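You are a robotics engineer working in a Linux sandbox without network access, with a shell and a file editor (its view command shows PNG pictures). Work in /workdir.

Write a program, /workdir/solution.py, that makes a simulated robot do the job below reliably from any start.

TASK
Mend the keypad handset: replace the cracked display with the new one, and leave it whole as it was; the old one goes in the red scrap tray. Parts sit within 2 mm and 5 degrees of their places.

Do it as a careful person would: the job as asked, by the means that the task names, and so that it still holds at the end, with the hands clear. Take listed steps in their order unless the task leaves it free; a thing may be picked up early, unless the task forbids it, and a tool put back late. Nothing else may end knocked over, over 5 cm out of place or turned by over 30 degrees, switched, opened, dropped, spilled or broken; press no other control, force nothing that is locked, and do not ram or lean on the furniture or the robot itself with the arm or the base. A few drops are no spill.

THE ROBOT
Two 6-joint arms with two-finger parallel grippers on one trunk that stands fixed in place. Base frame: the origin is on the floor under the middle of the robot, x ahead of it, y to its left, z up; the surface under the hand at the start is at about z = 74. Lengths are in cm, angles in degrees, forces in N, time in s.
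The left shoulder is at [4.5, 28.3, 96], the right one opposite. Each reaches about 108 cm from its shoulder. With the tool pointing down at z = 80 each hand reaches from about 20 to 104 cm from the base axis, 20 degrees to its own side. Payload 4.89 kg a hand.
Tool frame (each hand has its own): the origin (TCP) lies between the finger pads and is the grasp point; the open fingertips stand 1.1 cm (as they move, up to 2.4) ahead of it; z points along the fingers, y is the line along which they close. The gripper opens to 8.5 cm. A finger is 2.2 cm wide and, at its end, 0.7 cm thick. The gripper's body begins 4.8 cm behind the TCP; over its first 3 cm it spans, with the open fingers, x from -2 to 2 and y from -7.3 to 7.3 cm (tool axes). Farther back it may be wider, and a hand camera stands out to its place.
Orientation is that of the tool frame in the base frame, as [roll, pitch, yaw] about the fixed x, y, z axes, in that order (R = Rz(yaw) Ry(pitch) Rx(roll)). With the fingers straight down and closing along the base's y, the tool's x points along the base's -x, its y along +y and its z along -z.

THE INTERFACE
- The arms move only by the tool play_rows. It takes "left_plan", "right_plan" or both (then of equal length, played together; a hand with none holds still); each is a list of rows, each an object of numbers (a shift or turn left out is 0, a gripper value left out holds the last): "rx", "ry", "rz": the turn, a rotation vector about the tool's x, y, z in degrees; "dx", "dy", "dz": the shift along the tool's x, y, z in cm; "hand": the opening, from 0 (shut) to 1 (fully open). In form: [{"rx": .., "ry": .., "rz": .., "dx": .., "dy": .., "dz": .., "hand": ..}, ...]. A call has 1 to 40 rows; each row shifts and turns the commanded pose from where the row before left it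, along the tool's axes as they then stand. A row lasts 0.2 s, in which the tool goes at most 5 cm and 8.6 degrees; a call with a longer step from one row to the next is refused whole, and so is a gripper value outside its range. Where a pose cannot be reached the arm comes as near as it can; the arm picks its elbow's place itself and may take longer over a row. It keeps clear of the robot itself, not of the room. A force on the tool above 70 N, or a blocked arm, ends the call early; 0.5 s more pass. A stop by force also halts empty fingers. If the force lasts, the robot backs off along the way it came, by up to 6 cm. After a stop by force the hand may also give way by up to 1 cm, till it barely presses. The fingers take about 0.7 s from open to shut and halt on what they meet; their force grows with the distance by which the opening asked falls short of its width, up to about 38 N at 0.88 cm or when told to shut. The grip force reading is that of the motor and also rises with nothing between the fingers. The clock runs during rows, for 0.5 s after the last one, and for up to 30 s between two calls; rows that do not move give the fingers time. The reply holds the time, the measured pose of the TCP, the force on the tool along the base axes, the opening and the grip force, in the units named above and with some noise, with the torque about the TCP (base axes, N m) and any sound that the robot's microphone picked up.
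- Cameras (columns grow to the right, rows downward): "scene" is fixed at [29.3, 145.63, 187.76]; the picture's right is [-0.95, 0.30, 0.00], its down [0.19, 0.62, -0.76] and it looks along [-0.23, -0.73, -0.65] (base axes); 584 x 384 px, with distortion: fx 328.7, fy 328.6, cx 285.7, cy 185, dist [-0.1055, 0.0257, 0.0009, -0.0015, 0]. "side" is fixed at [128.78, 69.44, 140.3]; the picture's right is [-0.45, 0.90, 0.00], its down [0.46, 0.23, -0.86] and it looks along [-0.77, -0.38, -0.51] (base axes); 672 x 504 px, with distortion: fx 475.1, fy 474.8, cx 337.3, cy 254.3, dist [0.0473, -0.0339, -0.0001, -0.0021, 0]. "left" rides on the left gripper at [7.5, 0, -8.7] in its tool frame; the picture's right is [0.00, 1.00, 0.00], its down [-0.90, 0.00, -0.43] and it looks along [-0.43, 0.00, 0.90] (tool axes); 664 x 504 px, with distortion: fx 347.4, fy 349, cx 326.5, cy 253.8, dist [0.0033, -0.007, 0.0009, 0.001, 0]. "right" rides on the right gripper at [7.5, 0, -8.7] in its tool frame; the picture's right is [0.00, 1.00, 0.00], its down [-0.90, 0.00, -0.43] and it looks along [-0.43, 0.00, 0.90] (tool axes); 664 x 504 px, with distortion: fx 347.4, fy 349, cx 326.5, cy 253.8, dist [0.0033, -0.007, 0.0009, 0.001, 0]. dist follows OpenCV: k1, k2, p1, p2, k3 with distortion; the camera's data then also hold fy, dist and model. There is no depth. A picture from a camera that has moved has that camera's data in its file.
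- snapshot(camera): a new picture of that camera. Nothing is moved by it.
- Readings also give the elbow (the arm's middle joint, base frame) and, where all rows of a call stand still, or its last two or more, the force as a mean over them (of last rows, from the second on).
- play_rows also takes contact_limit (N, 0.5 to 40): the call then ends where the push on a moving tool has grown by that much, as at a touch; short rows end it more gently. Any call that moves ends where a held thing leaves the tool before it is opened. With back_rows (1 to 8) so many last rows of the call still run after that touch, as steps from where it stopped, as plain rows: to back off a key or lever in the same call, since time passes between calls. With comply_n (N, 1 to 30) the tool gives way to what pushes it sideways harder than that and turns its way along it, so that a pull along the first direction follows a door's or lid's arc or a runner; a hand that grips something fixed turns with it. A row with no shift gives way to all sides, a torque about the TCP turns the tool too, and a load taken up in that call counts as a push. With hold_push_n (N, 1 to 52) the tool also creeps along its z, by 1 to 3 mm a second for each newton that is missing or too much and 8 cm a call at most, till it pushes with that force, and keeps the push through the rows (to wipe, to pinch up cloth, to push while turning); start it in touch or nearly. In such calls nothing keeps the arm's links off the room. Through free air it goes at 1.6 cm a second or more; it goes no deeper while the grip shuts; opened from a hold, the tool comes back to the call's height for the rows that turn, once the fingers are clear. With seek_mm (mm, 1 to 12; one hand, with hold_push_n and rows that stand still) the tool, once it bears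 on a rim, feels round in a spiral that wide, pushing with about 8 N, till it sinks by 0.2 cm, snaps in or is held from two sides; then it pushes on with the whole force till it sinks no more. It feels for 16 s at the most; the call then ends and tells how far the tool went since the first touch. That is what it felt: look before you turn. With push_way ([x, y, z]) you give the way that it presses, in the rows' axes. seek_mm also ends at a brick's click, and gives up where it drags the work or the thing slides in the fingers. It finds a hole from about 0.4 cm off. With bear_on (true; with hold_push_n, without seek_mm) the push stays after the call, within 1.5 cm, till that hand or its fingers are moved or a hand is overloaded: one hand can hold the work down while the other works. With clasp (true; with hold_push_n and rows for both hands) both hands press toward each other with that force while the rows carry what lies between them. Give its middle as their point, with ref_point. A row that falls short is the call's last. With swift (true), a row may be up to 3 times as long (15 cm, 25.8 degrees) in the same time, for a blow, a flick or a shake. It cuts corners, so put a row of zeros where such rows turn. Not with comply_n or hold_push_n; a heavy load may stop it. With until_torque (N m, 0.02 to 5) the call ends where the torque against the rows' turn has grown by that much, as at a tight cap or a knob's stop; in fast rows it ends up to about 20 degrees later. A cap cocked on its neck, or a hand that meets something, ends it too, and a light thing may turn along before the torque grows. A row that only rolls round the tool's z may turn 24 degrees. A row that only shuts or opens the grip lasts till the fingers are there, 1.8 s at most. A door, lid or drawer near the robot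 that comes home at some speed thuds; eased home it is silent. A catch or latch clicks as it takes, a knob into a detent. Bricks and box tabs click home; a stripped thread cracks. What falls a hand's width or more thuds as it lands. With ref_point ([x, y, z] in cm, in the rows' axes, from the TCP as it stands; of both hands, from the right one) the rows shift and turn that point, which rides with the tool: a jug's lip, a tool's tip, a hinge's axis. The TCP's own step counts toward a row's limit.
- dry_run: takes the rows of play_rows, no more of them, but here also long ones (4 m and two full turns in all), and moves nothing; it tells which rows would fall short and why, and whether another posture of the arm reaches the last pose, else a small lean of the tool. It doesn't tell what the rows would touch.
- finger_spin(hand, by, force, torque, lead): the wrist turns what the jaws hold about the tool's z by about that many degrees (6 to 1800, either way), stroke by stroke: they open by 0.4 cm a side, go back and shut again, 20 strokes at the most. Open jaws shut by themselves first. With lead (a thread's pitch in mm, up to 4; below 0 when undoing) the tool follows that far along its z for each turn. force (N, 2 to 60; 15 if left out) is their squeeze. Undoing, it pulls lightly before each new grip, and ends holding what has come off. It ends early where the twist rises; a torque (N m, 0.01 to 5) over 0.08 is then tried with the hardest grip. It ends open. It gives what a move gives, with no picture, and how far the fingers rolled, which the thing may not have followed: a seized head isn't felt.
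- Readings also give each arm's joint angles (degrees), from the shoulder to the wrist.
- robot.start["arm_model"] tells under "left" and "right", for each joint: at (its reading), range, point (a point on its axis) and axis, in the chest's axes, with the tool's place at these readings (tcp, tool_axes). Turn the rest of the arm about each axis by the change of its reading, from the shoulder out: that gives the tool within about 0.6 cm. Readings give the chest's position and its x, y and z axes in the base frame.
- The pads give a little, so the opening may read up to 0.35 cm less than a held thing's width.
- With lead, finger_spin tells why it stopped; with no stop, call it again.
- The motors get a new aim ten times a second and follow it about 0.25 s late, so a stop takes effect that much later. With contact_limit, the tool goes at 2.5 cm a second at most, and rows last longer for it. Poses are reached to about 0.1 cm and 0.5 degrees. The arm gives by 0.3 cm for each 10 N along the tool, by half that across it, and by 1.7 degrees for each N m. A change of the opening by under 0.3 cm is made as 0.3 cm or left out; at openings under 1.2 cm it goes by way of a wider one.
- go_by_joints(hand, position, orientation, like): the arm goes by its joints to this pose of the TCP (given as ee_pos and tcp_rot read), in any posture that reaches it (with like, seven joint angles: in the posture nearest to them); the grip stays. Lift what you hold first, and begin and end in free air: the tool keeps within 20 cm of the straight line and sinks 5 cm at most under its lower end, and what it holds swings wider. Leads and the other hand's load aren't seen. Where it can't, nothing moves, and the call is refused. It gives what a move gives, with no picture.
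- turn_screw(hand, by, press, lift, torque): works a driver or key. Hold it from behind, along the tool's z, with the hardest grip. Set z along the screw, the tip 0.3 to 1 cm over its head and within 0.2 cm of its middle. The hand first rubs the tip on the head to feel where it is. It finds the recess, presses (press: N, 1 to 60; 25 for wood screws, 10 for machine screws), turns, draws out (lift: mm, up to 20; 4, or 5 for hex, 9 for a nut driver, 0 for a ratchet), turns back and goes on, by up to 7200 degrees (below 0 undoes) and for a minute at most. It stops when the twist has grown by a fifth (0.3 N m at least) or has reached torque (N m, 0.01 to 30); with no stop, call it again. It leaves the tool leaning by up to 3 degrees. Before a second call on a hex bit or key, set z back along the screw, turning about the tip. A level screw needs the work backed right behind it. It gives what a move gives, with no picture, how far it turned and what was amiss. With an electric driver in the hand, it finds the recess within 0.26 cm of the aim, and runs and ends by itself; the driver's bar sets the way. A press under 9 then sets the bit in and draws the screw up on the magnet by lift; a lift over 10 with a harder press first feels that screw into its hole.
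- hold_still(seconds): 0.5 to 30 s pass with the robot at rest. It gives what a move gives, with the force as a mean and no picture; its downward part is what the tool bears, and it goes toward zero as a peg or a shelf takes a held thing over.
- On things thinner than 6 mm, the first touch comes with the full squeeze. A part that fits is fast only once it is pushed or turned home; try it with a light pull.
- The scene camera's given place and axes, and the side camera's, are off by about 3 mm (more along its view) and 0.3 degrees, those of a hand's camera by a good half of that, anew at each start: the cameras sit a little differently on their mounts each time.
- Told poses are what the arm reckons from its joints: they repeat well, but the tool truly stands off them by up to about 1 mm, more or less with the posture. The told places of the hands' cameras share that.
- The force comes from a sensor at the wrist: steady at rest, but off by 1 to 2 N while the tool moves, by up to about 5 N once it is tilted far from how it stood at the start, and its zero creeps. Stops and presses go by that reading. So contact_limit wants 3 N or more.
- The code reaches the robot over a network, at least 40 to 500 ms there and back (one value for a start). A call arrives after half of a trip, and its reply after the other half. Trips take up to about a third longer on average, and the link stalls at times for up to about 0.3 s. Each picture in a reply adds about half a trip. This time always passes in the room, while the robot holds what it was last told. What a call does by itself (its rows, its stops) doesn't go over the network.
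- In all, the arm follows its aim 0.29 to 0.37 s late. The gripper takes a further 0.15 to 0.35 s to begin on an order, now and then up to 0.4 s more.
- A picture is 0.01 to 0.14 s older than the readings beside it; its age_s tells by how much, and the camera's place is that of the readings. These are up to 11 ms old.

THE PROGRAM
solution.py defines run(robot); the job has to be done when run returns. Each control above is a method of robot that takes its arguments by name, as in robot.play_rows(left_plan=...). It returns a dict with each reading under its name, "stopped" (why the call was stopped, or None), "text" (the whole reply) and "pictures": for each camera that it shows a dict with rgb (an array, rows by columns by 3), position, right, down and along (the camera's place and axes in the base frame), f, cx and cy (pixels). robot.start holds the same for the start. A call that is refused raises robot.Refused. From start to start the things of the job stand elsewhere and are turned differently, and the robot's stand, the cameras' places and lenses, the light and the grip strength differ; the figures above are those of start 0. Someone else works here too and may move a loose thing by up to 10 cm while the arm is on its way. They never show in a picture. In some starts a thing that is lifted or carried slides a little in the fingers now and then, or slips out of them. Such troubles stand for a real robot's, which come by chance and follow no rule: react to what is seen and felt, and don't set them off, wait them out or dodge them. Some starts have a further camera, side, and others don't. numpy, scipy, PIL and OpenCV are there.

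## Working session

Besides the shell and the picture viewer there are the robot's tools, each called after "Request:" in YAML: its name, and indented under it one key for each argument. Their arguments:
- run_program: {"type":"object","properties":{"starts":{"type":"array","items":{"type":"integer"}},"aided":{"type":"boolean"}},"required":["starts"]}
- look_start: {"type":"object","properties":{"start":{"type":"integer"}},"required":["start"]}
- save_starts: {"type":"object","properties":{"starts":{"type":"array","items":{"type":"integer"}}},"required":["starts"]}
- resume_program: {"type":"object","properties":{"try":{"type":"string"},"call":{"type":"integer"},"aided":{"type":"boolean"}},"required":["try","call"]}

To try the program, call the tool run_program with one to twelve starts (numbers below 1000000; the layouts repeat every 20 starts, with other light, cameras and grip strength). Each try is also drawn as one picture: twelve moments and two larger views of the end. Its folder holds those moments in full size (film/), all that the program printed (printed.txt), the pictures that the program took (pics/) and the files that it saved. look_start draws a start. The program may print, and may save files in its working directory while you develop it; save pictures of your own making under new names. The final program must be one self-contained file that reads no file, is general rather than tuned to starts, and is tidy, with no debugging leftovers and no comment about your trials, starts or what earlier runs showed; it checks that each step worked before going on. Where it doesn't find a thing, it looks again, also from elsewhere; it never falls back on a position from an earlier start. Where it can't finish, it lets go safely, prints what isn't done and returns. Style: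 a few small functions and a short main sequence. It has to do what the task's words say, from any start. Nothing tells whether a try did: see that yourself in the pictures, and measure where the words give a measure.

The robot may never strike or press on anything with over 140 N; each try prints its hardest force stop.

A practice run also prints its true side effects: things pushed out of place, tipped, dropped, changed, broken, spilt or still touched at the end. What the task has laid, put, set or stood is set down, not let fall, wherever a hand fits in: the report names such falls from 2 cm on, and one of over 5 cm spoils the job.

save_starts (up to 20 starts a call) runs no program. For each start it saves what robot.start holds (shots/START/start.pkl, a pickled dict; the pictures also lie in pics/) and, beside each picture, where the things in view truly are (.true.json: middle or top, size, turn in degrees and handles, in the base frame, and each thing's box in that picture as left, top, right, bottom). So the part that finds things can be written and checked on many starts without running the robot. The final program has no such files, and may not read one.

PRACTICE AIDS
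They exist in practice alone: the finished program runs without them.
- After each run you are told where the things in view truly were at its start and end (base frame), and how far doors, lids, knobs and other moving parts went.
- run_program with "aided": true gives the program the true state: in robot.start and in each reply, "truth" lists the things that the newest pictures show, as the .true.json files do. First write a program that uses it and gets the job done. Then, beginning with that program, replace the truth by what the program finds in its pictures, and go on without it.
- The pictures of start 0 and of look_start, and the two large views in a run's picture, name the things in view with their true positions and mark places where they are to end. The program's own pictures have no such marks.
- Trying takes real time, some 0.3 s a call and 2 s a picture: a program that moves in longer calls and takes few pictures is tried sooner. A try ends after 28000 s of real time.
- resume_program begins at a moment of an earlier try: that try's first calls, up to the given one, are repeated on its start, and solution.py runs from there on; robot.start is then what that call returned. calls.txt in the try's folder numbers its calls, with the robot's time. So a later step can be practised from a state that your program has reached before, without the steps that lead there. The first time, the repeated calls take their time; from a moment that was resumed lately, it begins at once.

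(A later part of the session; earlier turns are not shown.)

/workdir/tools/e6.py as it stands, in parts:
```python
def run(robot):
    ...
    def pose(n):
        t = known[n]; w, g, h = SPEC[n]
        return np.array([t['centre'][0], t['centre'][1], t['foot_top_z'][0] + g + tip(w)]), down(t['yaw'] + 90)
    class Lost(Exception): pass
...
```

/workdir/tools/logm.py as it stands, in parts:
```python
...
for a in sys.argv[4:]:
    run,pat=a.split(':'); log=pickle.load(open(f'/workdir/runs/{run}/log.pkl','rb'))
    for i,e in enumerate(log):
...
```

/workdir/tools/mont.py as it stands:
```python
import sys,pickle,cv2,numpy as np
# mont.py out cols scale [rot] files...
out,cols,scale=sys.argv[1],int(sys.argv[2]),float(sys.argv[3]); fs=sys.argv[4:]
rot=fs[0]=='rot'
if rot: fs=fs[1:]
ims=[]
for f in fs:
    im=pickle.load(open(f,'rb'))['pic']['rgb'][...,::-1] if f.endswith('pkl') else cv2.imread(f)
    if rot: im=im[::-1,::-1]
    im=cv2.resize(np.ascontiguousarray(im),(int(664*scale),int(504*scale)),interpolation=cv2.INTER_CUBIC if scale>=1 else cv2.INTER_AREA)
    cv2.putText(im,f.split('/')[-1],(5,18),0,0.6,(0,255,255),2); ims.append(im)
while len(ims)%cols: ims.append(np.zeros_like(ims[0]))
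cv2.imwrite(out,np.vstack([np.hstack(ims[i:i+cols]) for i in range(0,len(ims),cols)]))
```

View /workdir/out/a.png

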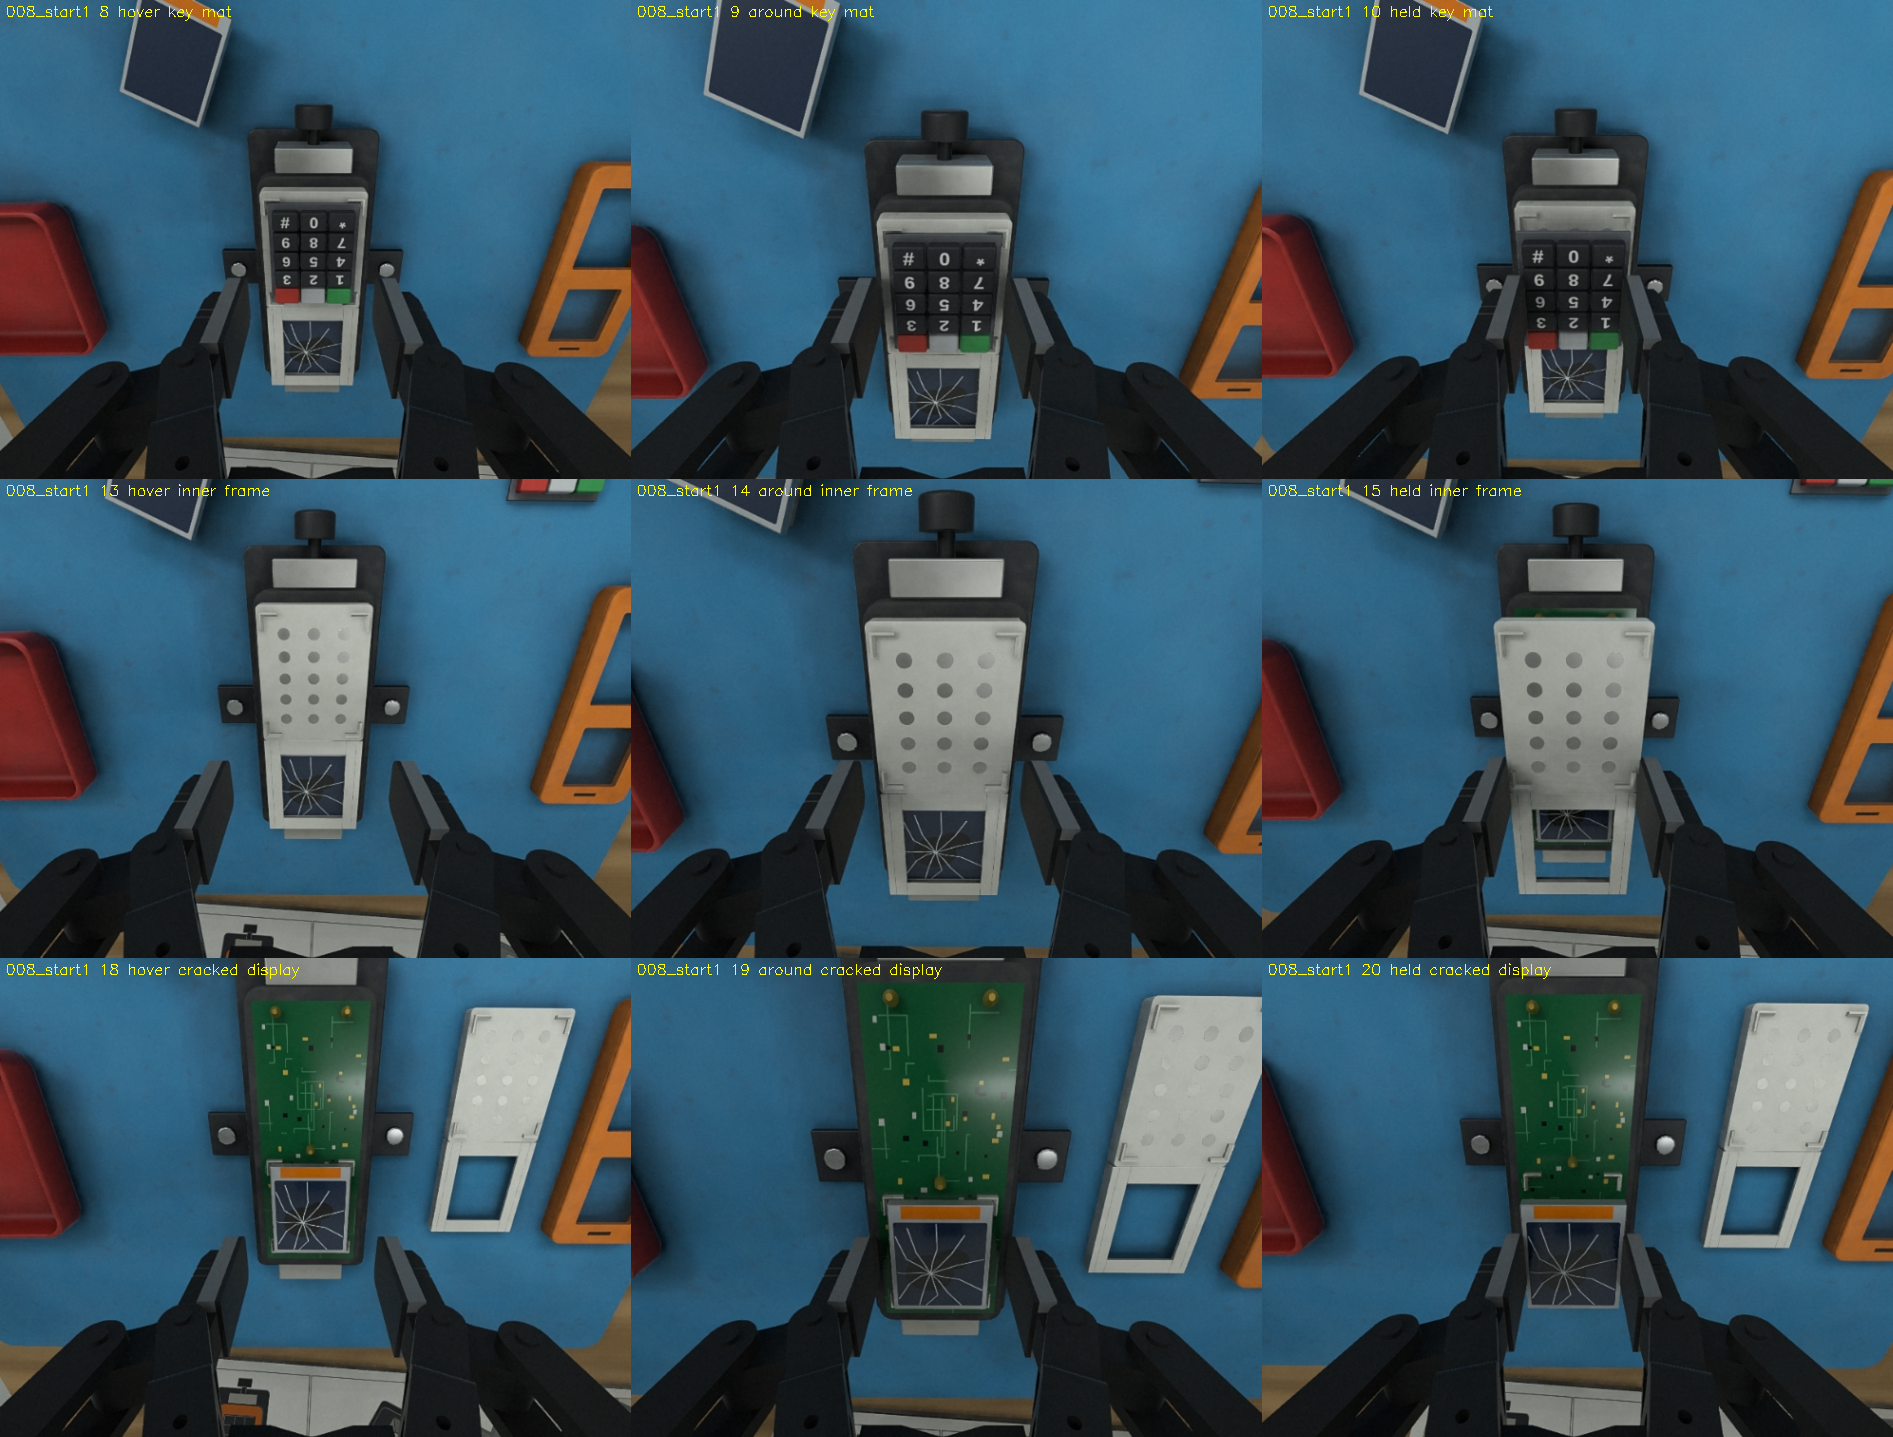

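View /workdir/out/b.png

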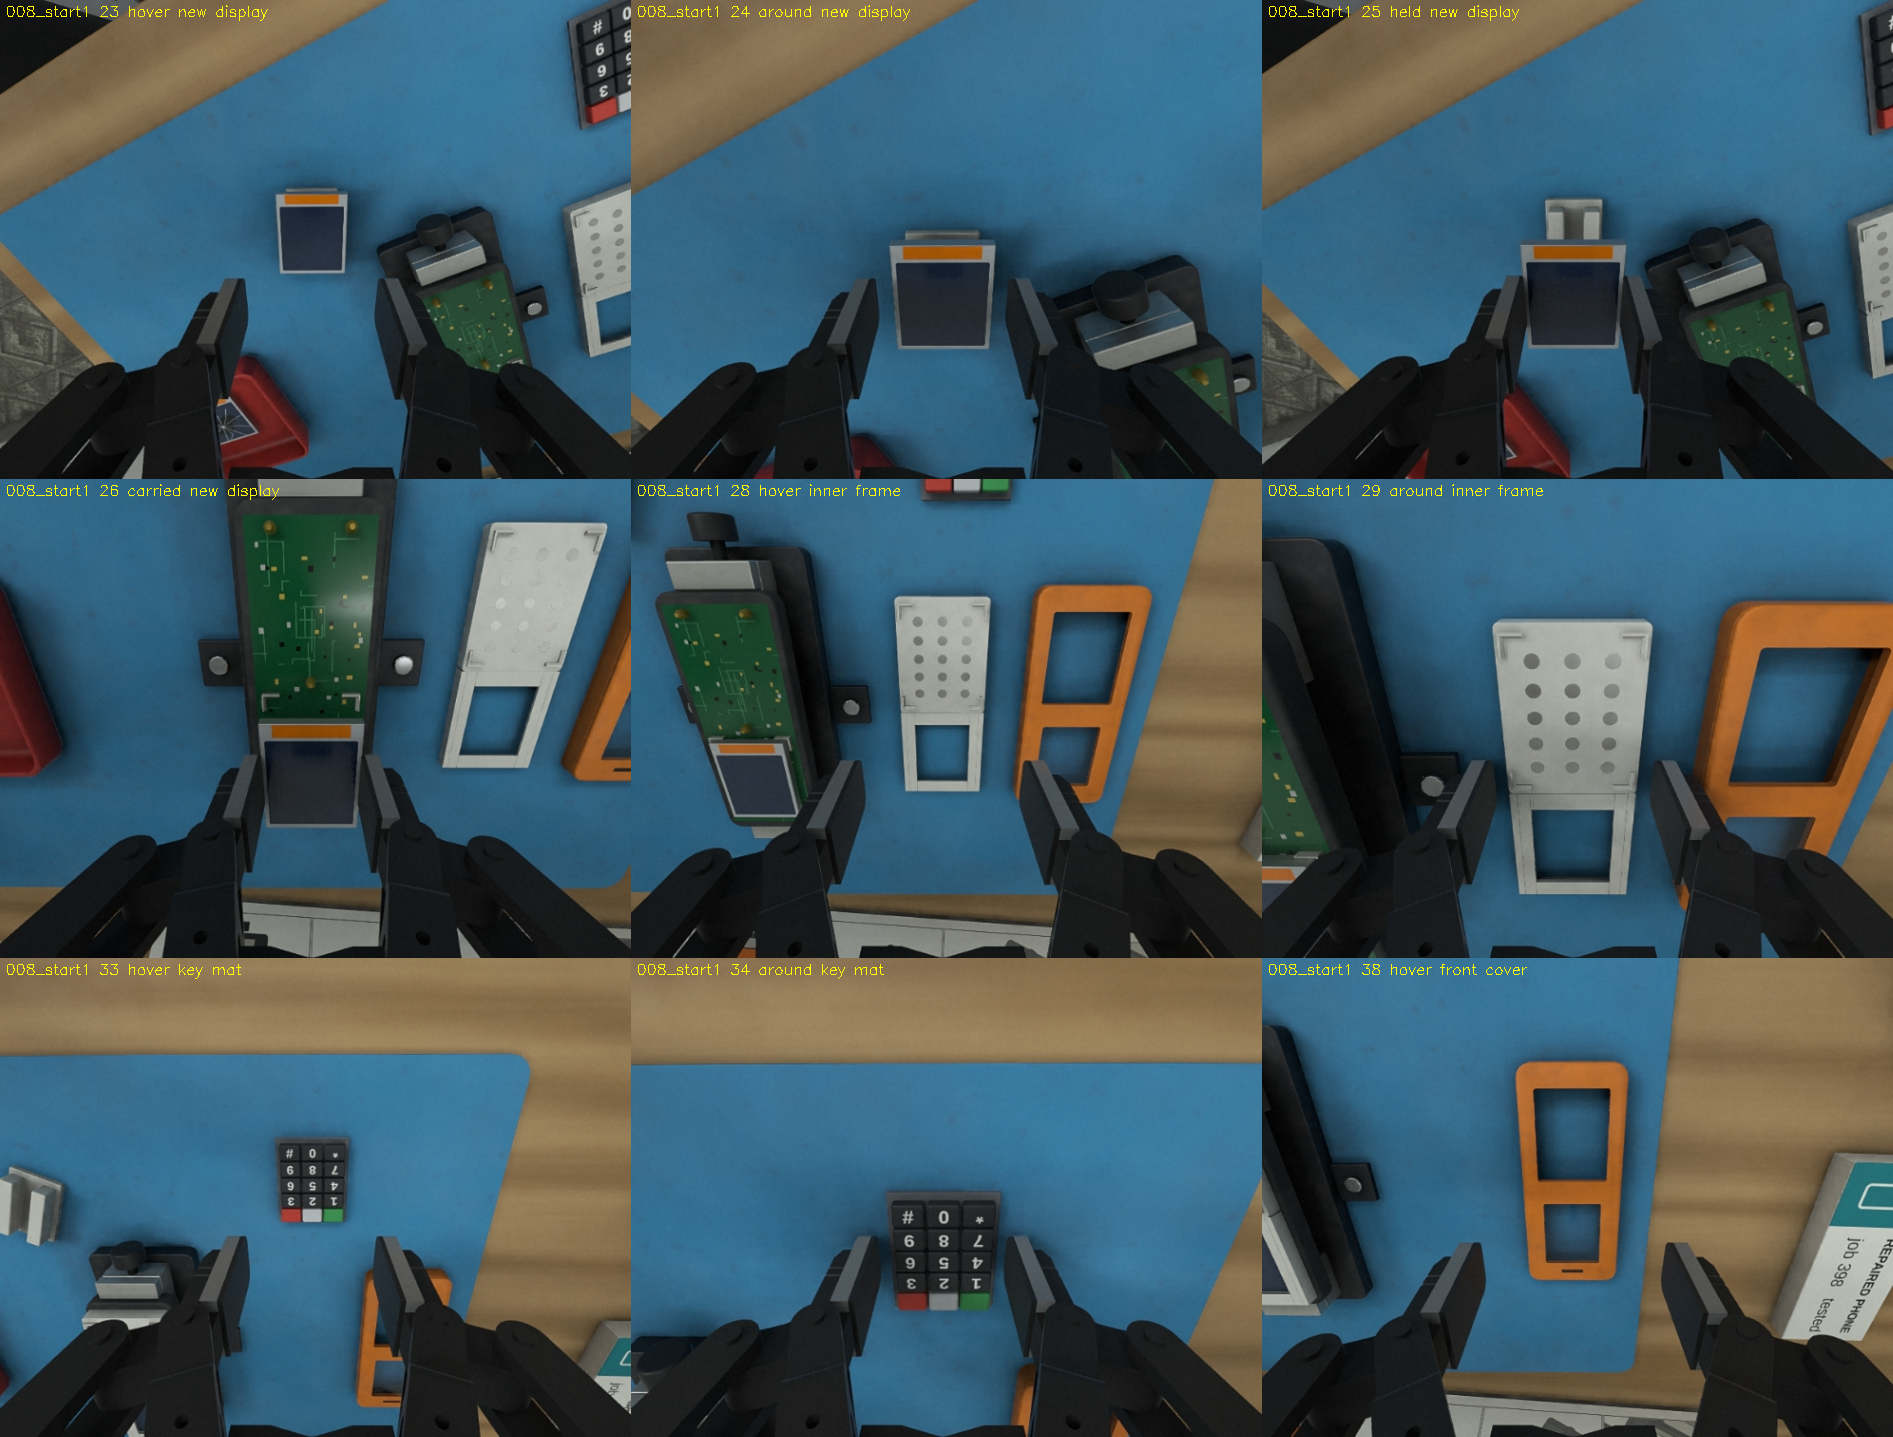

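```bash
cd /workdir; ls runs/008_start3; cat runs/008_start3/*.txt | grep -v '^\[' | tail -5 | cut -c1-300; cat > tools/dat.py <<'E'
import pickle, cv2, numpy as np
def load(run):
    log=pickle.load(open(f'/workdir/runs/{run}/log.pkl','rb'))
    for e in log:
        if 'pic' in e and e['pic']['rgb'].ndim<3: e['pic']['rgb']=cv2.imdecode(e['pic']['rgb'],1)
    return log
def proj(pic,P):
    A=np.array([pic['right'],pic['down'],pic['along']]); X=(P-np.array(pic['position']))@A.T
    K=np.array([[pic['f'],0,pic['cx']],[0,pic['fy'],pic['cy']],[0,0,1]])
    return cv2.projectPoints(X.reshape(-1,3),np.zeros(3),np.zeros(3),K,np.array(pic['dist']))[0].reshape(P.shape[:-1]+(2,))
def rect(pic,t,z,hx,hy,s=70):
    a=np.radians(t['yaw']+90); fw=np.array([np.cos(a),np.sin(a),0]); lt=np.array([-fw[1],fw[0],0])
    xs=np.arange(-hx,hx,1/s); ys=np.arange(hy,-hy,-1/s)
    P=np.array([*t['centre'][:2],t['foot_top_z'][0]+z])+xs[None,:,None]*fw+ys[:,None,None]*lt
    uv=proj(pic,P).astype(np.float32)
    im=cv2.remap(pic['rgb'],uv[...,0],uv[...,1],cv2.INTER_CUBIC)[...,::-1].copy()
    im=(255*(im/255.)**0.7).astype(np.uint8)
    for x in range(-int(hx),int(hx)+1):
        u=int((x+hx)*s); cv2.line(im,(u,0),(u,10),(0,255,255)); cv2.putText(im,str(x),(u+2,22),0,0.4,(0,255,255))
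    for y in range(-int(hy),int(hy)+1):
        v=int((hy-y)*s); cv2.line(im,(0,v),(10,v),(0,255,255)); cv2.putText(im,str(y),(12,v+4),0,0.4,(0,255,255))
    return im
E
python - <<'E'
import sys; sys.path.insert(0,'tools')
from dat import *
log=load('008_start1')
print({k:v for k,v in log[4]['pic'].items() if k!='rgb'})
r=lambda i,n,z,hx,hy,s: rect(log[i]['pic'],log[i]['truth'][n],z,hx,hy,s)
a=np.vstack([r(39,'front cover',1.2,7.5,3.5,60),r(29,'inner frame',0.7,7.5,3.5,60),r(19,'phone body',1.0,7.5,3.5,60)])
b=np.vstack([r(34,'key mat',0.7,3.5,2.5,120),r(24,'new display',0.5,3.5,2.5,120)])
b=np.pad(b,((0,a.shape[0]-b.shape[0]),(0,0),(0,0)))
cv2.imwrite('out/a.png',np.hstack([a,b]))
E
```

```text
calls.txt
film
film.png
log.pkl
pics
printed.txt
solution.py
   height over plan 0.61
pushed t 215.5 p [63.9, 0.62, 79.96] rot [-179.5, 0.2, 135.2] F [-7.2, 3.1, 35.2] T [-0.07, 0.37, 0.0] open 5.6 gf 36.9 err [ 0.03 -0.1   1.71] []
   height over plan 0.12
   [put front cover] key mat [61.7, 2.5, 78.8] yaw -133.0 tilt 2 rel tool [ 2.93 -0.21  5.22]
   [put front cover] front cover [63.9, 0.5, 78.6] yaw -135.0 tilt 3 rel tool [-0.04 -0.08  5.41]
{'position': array([51.49,  5.72, 88.59]), 'right': array([ 7.045e-01,  7.097e-01, -5.000e-04]), 'down': array([ 0.641 , -0.6362,  0.4294]), 'along': array([ 0.3045, -0.3028, -0.9032]), 'f': 347.4, 'cx': 326.5, 'cy': 253.8, 'fy': 349.0, 'dist': array([ 0.0033, -0.007 ,  0.0009,  0.001 ,  0.    ]), 'model': 'radial', 'age_s': 0.142}
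```

View /workdir/out/a.png

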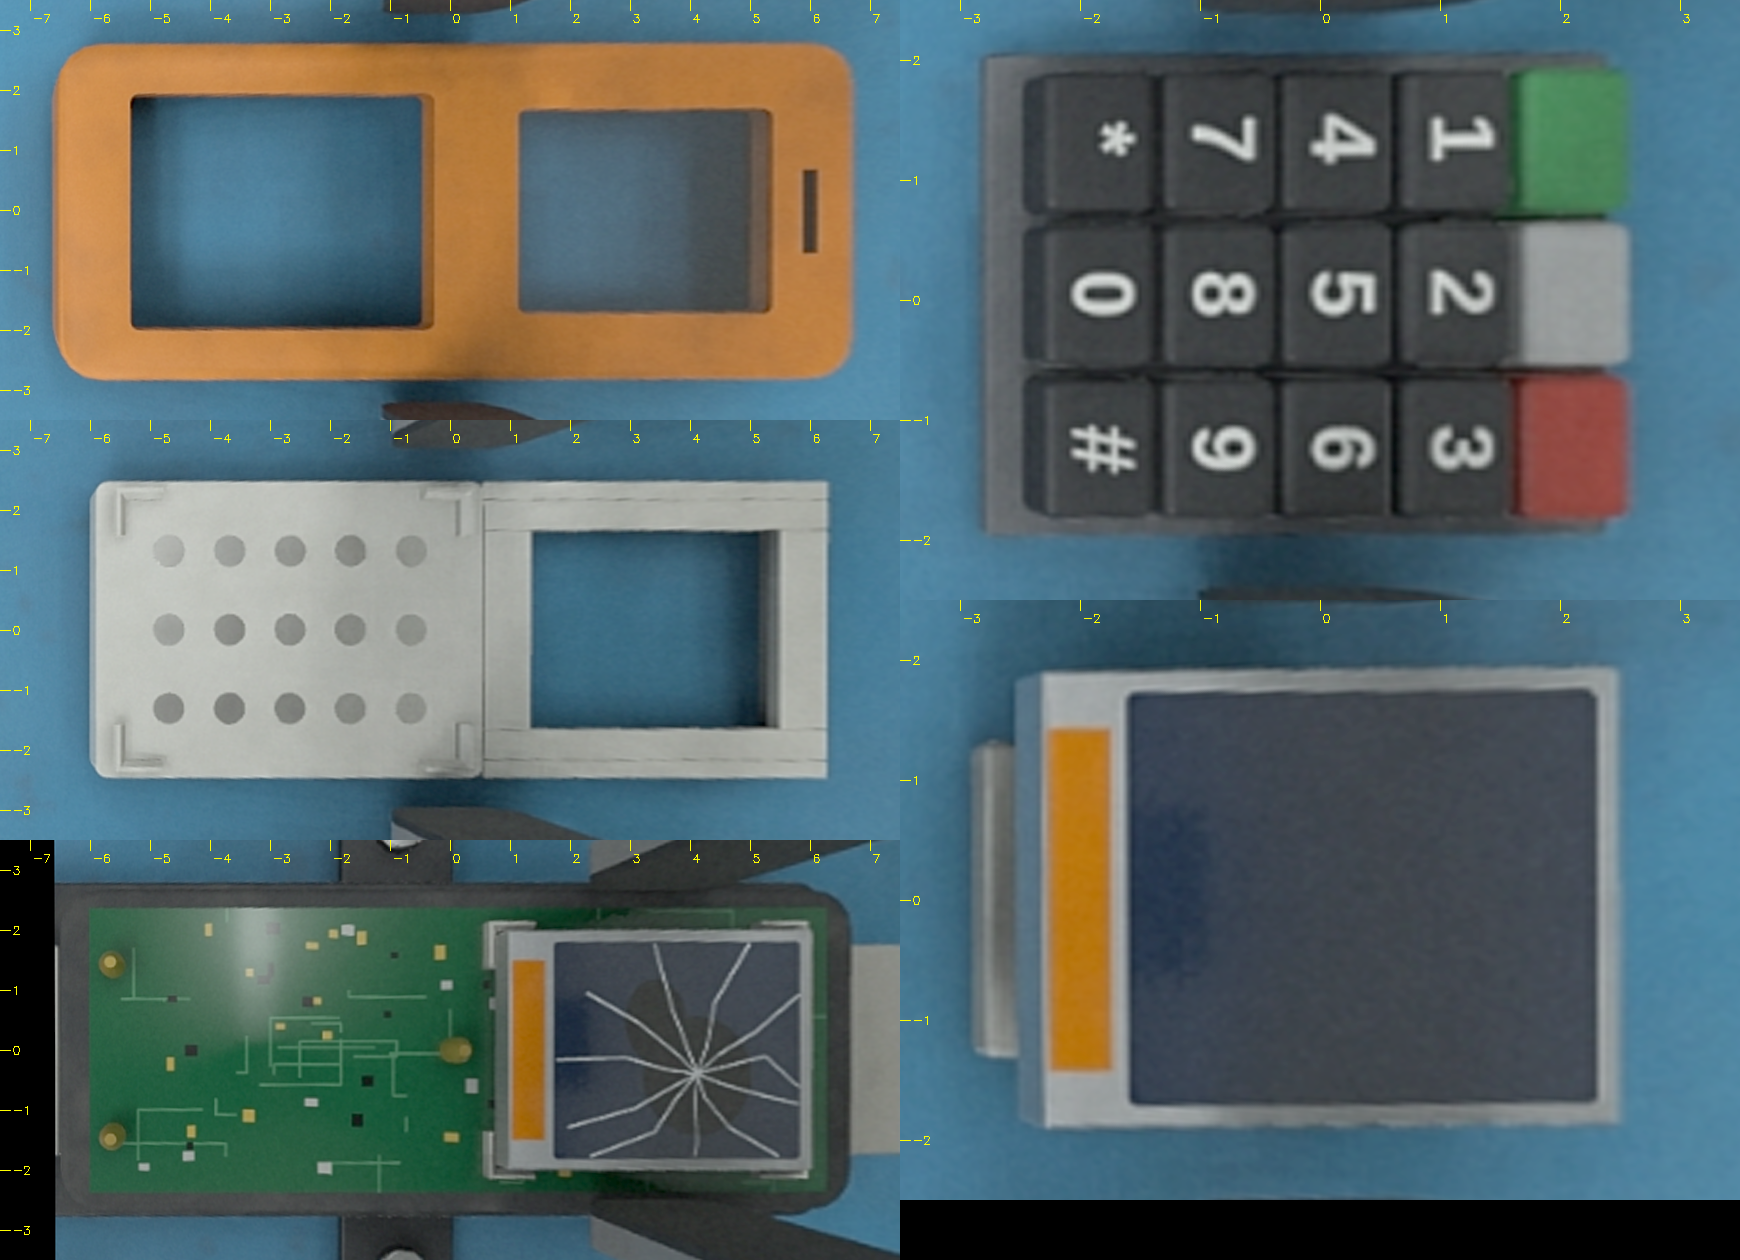

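```bash
cd /workdir; python - <<'E'
import sys; sys.path.insert(0,'tools')
from dat import *
def at(e,n,x,y,z):
    t=e['truth'][n]; a=np.radians(t['yaw']+90); fw=np.array([np.cos(a),np.sin(a),0]); lt=np.array([-fw[1],fw[0],0])
    P=np.array([*t['centre'][:2],t['foot_top_z'][0]+z])+x*fw+y*lt
    u,v=np.round(proj(e['pic'],P[None])[0]).astype(int)
    return e['pic']['rgb'][v-1:v+2,u-1:u+2].reshape(-1,3).mean(0).round().astype(int) if 1<u<662 and 1<v<500 else None
for r in ['008_start1','008_start2','008_start3','008_start7']:
    log=load(r); ms=[]
    for e in log:
        im=e['pic']['rgb'][::4,::4].reshape(-1,3).astype(float); m=(im[:,2]>1.5*im[:,0])&(im[:,1]>1.2*im[:,0])&(im[:,2]>50)
        ms.append(np.median(im[m],0))
    ms=np.array(ms); print(r,'mat',ms.min(0),np.median(ms,0),ms.max(0))
    for tag,n,pts in [('survey2','front cover',[(0.4,0,1.2)]),('hover front cover','front cover',[(0.4,0,1.2),(-6,0,1.2)]),('hover key mat','key mat',[(2,-1.27,.7),(2,0,.7),(2,1.27,.7),(0,.5,.7)]),('hover inner frame','inner frame',[(-2.3,.6,.7),(5.7,0,.7)]),('hover new display','new display',[(-2.08,0,.5),(0,0,.5),(-2.08,1.66,.5)]),('carried new display','new display',[(-2.08,0,.5),(0,0,.5),(-2.08,1.66,.5)]),('survey','red scrap tray',[(0,0,.4)])]:
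        for e in log:
            if e['tag']==tag and n in e['truth']: print('  ',tag,*[at(e,n,*p) for p in pts])
E
```

```text
008_start1 mat [ 41.  85. 112.] [ 51. 102. 133.] [ 55. 113. 146.]
   survey2 [163  95  40]
   hover front cover [152  87  30] [185 111  52]
   hover front cover [168  96  35] [188 113  51]
   hover key mat [134  47  40] [132 137 137] [ 47 113  62] [35 36 38]
   hover key mat [168  61  53] [172 179 178] [ 61 141  80] [49 52 54]
   hover inner frame [162 166 158] [160 163 154]
   hover inner frame [164 167 160] [165 170 161]
   hover new display [177  95   4] [34 43 58] [144 150 150]
   carried new display [135  70   4] [36 41 47] [116 122 123]
   survey [123  38  35]
008_start2 mat [ 38.  83. 117.] [ 43.  92. 129.] [ 49. 106. 148.]
   survey2 [162  99  45]
   hover front cover [123  71  26] [147  90  43]
   hover front cover [139  81  32] [150  91  43]
   hover key mat [122  43  39] [127 137 145] [ 43 109  64] [27 31 35]
   hover key mat [137  53  48] [144 155 164] [ 50 122  74] [39 44 49]
   hover inner frame [137 147 148] [141 149 151]
   hover inner frame [141 150 152] [157 167 169]
   hover new display [144 104  72] [37 47 63] [141 149 156]
   hover new display [158  88  16] [37 47 61] [133 140 146]
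   carried new display [ 5 32 19] [12 21 34] [ 6 40 24]
   carried new display [138  75   7] [37 44 53] [119 120 122]
   survey [114  43  43]
008_start3 mat [38. 75. 97.] [ 45.  86. 110.] [ 54. 100. 128.]
   survey2 [146  79  32]
   hover front cover [128  67  21] [158  86  35]
   hover front cover [144  75  26] [160  88  37]
   hover key mat [126  39  31] [125 121 118] [44 98 52] [24 24 23]
   hover key mat [132  43  35] [139 135 132] [ 47 104  56] [23 21 22]
   hover key mat [128  43  35] [133 130 126] [ 50 104  58] [26 25 25]
   hover inner frame [149 142 131] [149 143 133]
   hover inner frame [144 137 128] [141 138 128]
   hover inner frame [149 142 131] [156 149 137]
   hover inner frame [147 139 129] [149 142 131]
   hover new display [174  87   2] [30 36 49] [139 136 133]
   carried new display [130  62   4] [34 36 39] [109 106 104]
   survey [127  37  33]
008_start7 mat [ 38.  77. 102.] [ 47.  93. 123.] [ 54. 105. 138.]
   survey2 [170  95  38]
   hover front cover [168  92  33] [175  99  43]
   hover front cover [162  90  34] [163  92  42]
   hover key mat [140  50  43] [143 145 145] [ 55 123  70] [27 28 29]
   hover key mat [143  55  52] [156 159 161] [ 55 117  72] [32 32 32]
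   hover key mat [136  50  46] [147 148 151] [ 50 110  66] [21 22 23]
   hover inner frame [166 165 158] [152 151 145]
   hover inner frame [160 159 152] [141 153 159]
   hover new display [139  92  58] [38 44 56] [ 93  99 103]
   carried new display [147  90  41] [43 47 56] [134 135 137]
   survey [142  48  46]
```

Request:
save_starts:
  starts: [20,21,22,23,24,25,26,27,28,29,40,41,42,43,44,45,46,47,48,49]

```text
shots/20: start.pkl, pics/000_scene.true.json, pics/000_right.true.json, pics/000_left.true.json, pics/000_side.true.json
shots/21: start.pkl, pics/000_scene.true.json, pics/000_right.true.json, pics/000_left.true.json, pics/000_side.true.json
shots/22: start.pkl, pics/000_scene.true.json, pics/000_right.true.json, pics/000_left.true.json, pics/000_side.true.json
shots/23: start.pkl, pics/000_scene.true.json, pics/000_right.true.json, pics/000_left.true.json, pics/000_side.true.json
shots/24: start.pkl, pics/000_scene.true.json, pics/000_right.true.json, pics/000_left.true.json, pics/000_side.true.json
shots/25: start.pkl, pics/000_scene.true.json, pics/000_right.true.json, pics/000_left.true.json, pics/000_side.true.json
shots/26: start.pkl, pics/000_scene.true.json, pics/000_right.true.json, pics/000_left.true.json, pics/000_side.true.json
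shots/27: start.pkl, pics/000_scene.true.json, pics/000_right.true.json, pics/000_left.true.json, pics/000_side.true.json
shots/28: start.pkl, pics/000_scene.true.json, pics/000_right.true.json, pics/000_left.true.json, pics/000_side.true.json
shots/29: start.pkl, pics/000_scene.true.json, pics/000_right.true.json, pics/000_left.true.json, pics/000_side.true.json
shots/40: start.pkl, pics/000_scene.true.json, pics/000_right.true.json, pics/000_left.true.json, pics/000_side.true.json
shots/41: start.pkl, pics/000_scene.true.json, pics/000_right.true.json, pics/000_left.true.json, pics/000_side.true.json
shots/42: start.pkl, pics/000_scene.true.json, pics/000_right.true.json, pics/000_left.true.json, pics/000_side.true.json
shots/43: start.pkl, pics/000_scene.true.json, pics/000_right.true.json, pics/000_left.true.json, pics/000_side.true.json
shots/44: start.pkl, pics/000_scene.true.json, pics/000_right.true.json, pics/000_left.true.json, pics/000_side.true.json
shots/45: start.pkl, pics/000_scene.true.json, pics/000_right.true.json, pics/000_left.true.json, pics/000_side.true.json
shots/46: start.pkl, pics/000_scene.true.json, pics/000_right.true.json, pics/000_left.true.json, pics/000_side.true.json
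shots/47: start.pkl, pics/000_scene.true.json, pics/000_right.true.json, pics/000_left.true.json, pics/000_side.true.json
shots/48: start.pkl, pics/000_scene.true.json, pics/000_right.true.json, pics/000_left.true.json, pics/000_side.true.json
shots/49: start.pkl, pics/000_scene.true.json, pics/000_right.true.json, pics/000_left.true.json, pics/000_side.true.json
```

```bash
cd /workdir; python tools/mont.py out/a.png 6 0.45 $(for s in 0 1 2 3 4 5 6 7 8 9 20 21 22 23 24 25 26 27 28 29 40 41 42 43 44 45 46 47 48 49; do echo shots/$s/pics/000_left.png; done); python - <<'E'
import pickle,numpy as np
for s in [0,1,2,3,4,5,6,7,8,9,20,21,22,23,24,25,26,27,28,29,40,41,42,43,44,45,46,47,48,49]:
    st=pickle.load(open(f'/workdir/shots/{s}/start.pkl','rb')); p=st['pictures']['left']
    im=p['rgb'][::4,::4].reshape(-1,3).astype(float); m=(im[:,2]>1.5*im[:,0])&(im[:,1]>1.2*im[:,0])&(im[:,2]>50)
    import json
    T={}
    for c in ['left','right','scene']:
        for t in json.load(open(f'/workdir/shots/{s}/pics/000_{c}.true.json'))['things']: T[t['name']]=t
    c=T.get('front cover',{})
    print(s,p['f'],p['cx'],np.median(im[m],0) if m.any() else None,round(m.mean(),2),c.get('centre'),c.get('yaw'),c.get('size'))
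E
```

```text
0 347.4 326.5 [ 76. 144. 181.] 0.24 [60.3, 4.0, 78.2] -135.0 [5.6, 13.2, 1.2]
1 347.4 326.5 [ 56. 114. 148.] 0.23 [56.8, 0.5, 78.2] -135.0 [5.6, 13.2, 1.2]
2 347.4 326.5 [ 44.  97. 134.] 0.2 [63.9, 7.6, 78.2] -135.0 [5.6, 13.2, 1.2]
3 347.4 326.5 [ 48.  94. 120.] 0.24 [63.9, 0.5, 78.2] -135.0 [5.6, 13.2, 1.2]
4 347.4 326.5 [ 64. 124. 160.] 0.23 [60.3, 4.0, 78.2] -135.0 [5.6, 13.2, 1.2]
5 347.4 326.5 [ 56. 117. 153.] 0.19 [63.9, 7.6, 78.2] -135.0 [5.6, 13.2, 1.2]
6 347.4 326.5 [ 55. 108. 138.] 0.22 [60.3, -3.0, 78.2] -135.0 [5.6, 13.2, 1.2]
7 347.4 326.5 [ 46.  92. 121.] 0.13 [44.8, 10.5, 78.2] -90.0 [5.6, 13.2, 1.2]
8 347.4 326.5 [ 63. 124. 161.] 0.19 [67.4, 11.1, 78.2] -135.0 [5.6, 13.2, 1.2]
9 347.4 326.5 [ 58. 113. 146.] 0.21 [60.3, 4.0, 78.2] -135.0 [5.6, 13.2, 1.2]
20 347.4 326.5 [ 56. 114. 147.] 0.22 [60.3, 4.0, 78.2] -135.0 [5.6, 13.2, 1.2]
21 347.4 326.5 [ 56. 109. 135.] 0.2 [56.8, 0.5, 78.2] -135.0 [5.6, 13.2, 1.2]
22 347.4 326.5 [ 66. 125. 149.] 0.19 [63.9, 7.6, 78.2] -135.0 [5.6, 13.2, 1.2]
23 347.4 326.5 [ 70. 150. 197.] 0.19 [63.9, 0.5, 78.2] -135.0 [5.6, 13.2, 1.2]
24 347.4 326.5 [ 67. 134. 175.] 0.22 [60.3, 4.0, 78.2] -135.0 [5.6, 13.2, 1.2]
25 347.4 326.5 [ 63. 122. 163.] 0.18 [63.9, 7.6, 78.2] -135.0 [5.6, 13.2, 1.2]
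26 347.4 326.5 [ 71. 134. 160.] 0.22 [60.3, -3.1, 78.2] -135.0 [5.6, 13.2, 1.2]
27 347.4 326.5 [ 49.  99. 129.] 0.18 [44.8, 10.5, 78.2] -90.0 [5.6, 13.2, 1.2]
28 347.4 326.5 [ 61. 118. 153.] 0.27 [67.4, 11.1, 78.2] -135.0 [5.6, 13.2, 1.2]
29 347.4 326.5 [ 61. 118. 150.] 0.24 [60.3, 4.0, 78.2] -135.0 [5.6, 13.2, 1.2]
40 347.4 326.5 [ 69. 130. 151.] 0.2 [60.3, 4.0, 78.2] -135.0 [5.6, 13.2, 1.2]
41 347.4 326.5 [ 59. 111. 136.] 0.19 [56.8, 0.5, 78.2] -135.0 [5.6, 13.2, 1.2]
42 347.4 326.5 [ 66. 125. 158.] 0.25 [63.9, 7.6, 78.2] -135.0 [5.6, 13.2, 1.2]
43 347.4 326.5 [ 69. 139. 175.] 0.2 [63.9, 0.5, 78.2] -135.0 [5.6, 13.2, 1.2]
44 347.4 326.5 [ 58. 114. 151.] 0.23 [60.3, 4.0, 78.2] -135.0 [5.6, 13.2, 1.2]
45 347.4 326.5 [ 67. 123. 156.] 0.24 [63.9, 7.6, 78.2] -135.0 [5.6, 13.2, 1.2]
46 347.4 326.5 [ 58. 118. 150.] 0.23 [60.3, -3.1, 78.2] -135.0 [5.6, 13.2, 1.2]
47 347.4 326.5 [ 53. 104. 136.] 0.17 [44.8, 10.5, 78.2] -90.0 [5.6, 13.2, 1.2]
48 347.4 326.5 [ 60. 119. 152.] 0.21 [67.4, 11.1, 78.2] -135.0 [5.6, 13.2, 1.2]
49 347.4 326.5 [ 56. 108. 138.] 0.27 [60.3, 4.0, 78.2] -135.0 [5.6, 13.2, 1.2]
```

View /workdir/out/a.png

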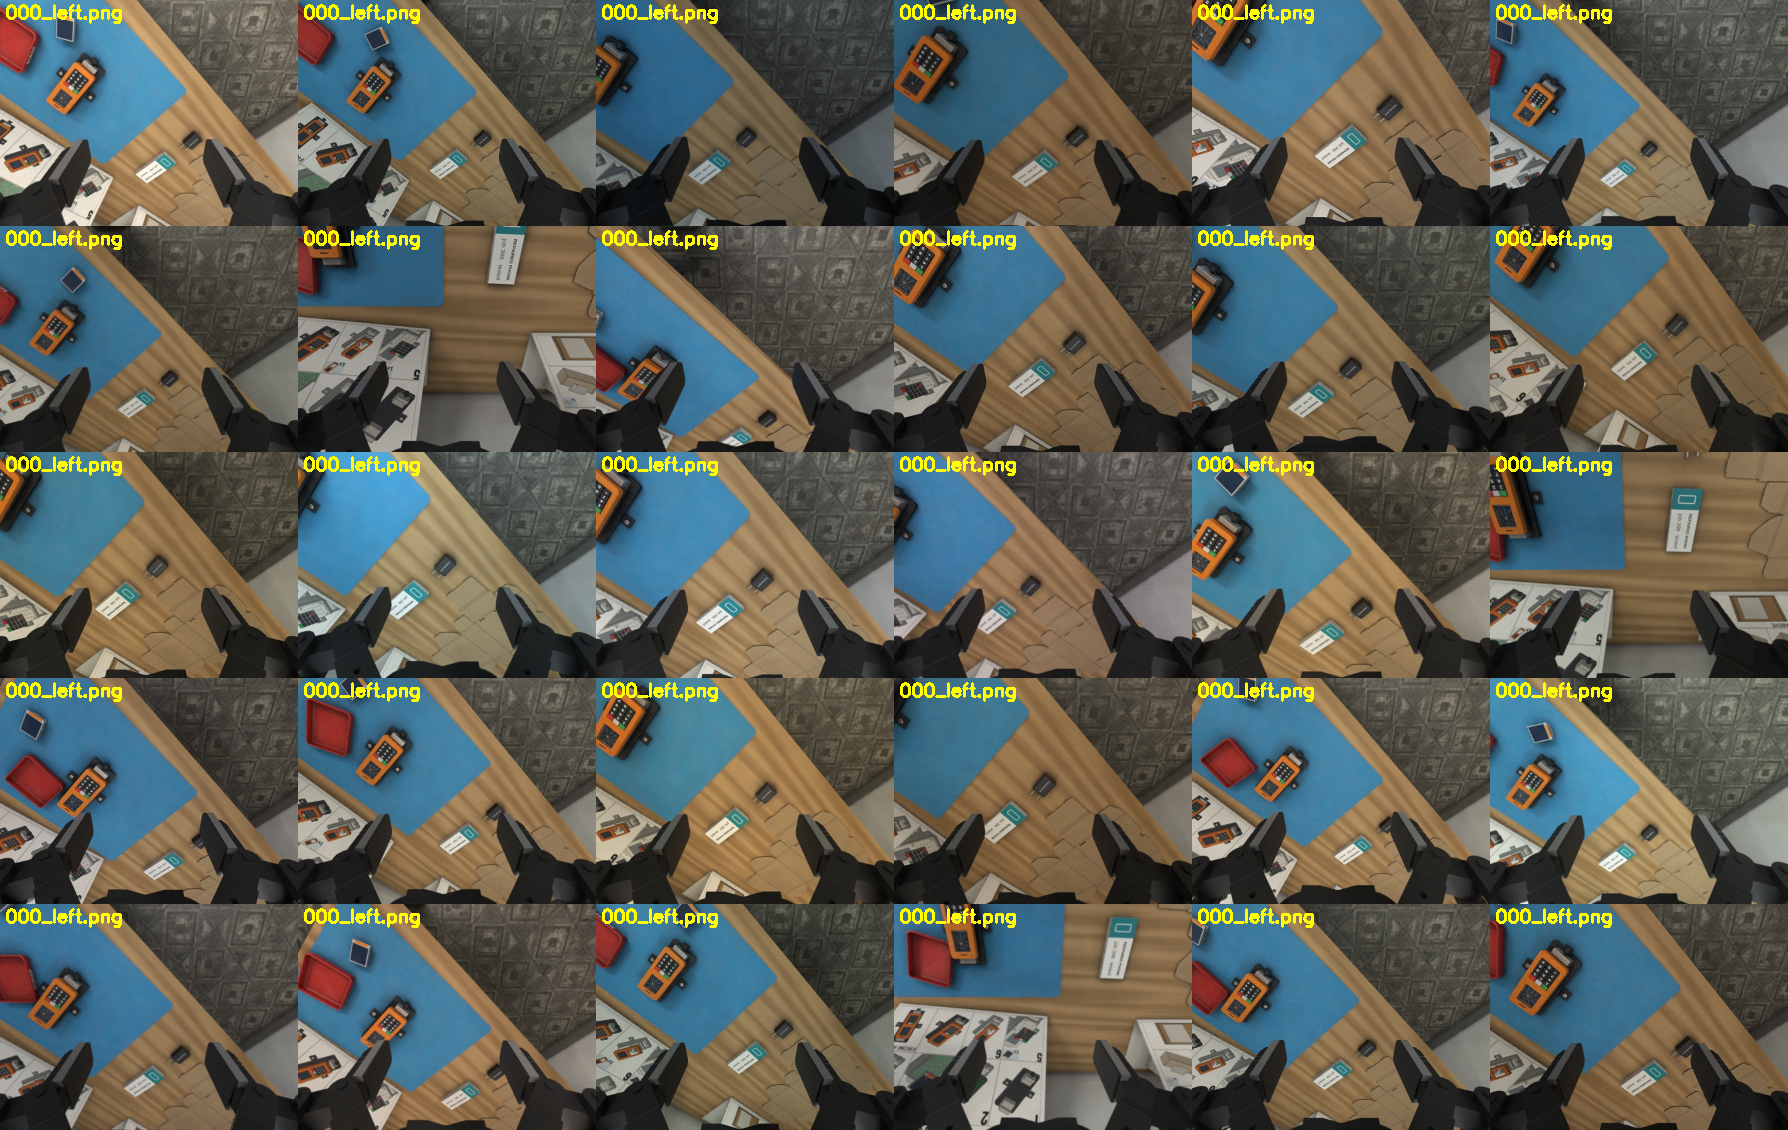

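```bash
cd /workdir; python - <<'E'
import sys; sys.path.insert(0,'tools')
from dat import *
log=load('008_start1')
def tip(w): return 1.0 + np.sqrt(5.715**2 - (w / 2 - 0.49)**2) * 0.96 - 4.3 * 0.96
ims=[]
for i in [2,34,24,35]:
    e=log[i]; w=e['open']; S=4
    im=e['pic']['rgb'][270:504,330:600,::-1]; im=(255*(im/255.)**0.55).astype(np.uint8)
    im=cv2.resize(im,None,fx=S,fy=S,interpolation=cv2.INTER_CUBIC)
    t=tip(w)
    for p in [(1.1,w/2,t),(-1.1,w/2,t),(1.1,w/2+.7,t),(-1.1,w/2,t-3.8),(1.1,w/2,t-3.8),(2,7.3,-4.8),(1.1,w/2+1.5,t-3.8)]:
        uv=proj(e['pic'],(e['p']+e['R']@np.array(p))[None])[0]
        cv2.circle(im,tuple(int(x) for x in (uv-[330,270]+.5)*S),3,(0,0,255),-1)
    cv2.putText(im,str(w),(5,20),0,0.7,(0,255,255),2); ims.append(im)
cv2.imwrite('out/a.png',cv2.resize(np.vstack([np.hstack(ims[:2]),np.hstack(ims[2:])]),None,fx=.8,fy=.8,interpolation=cv2.INTER_AREA))
E
```

```text
(no output)
```

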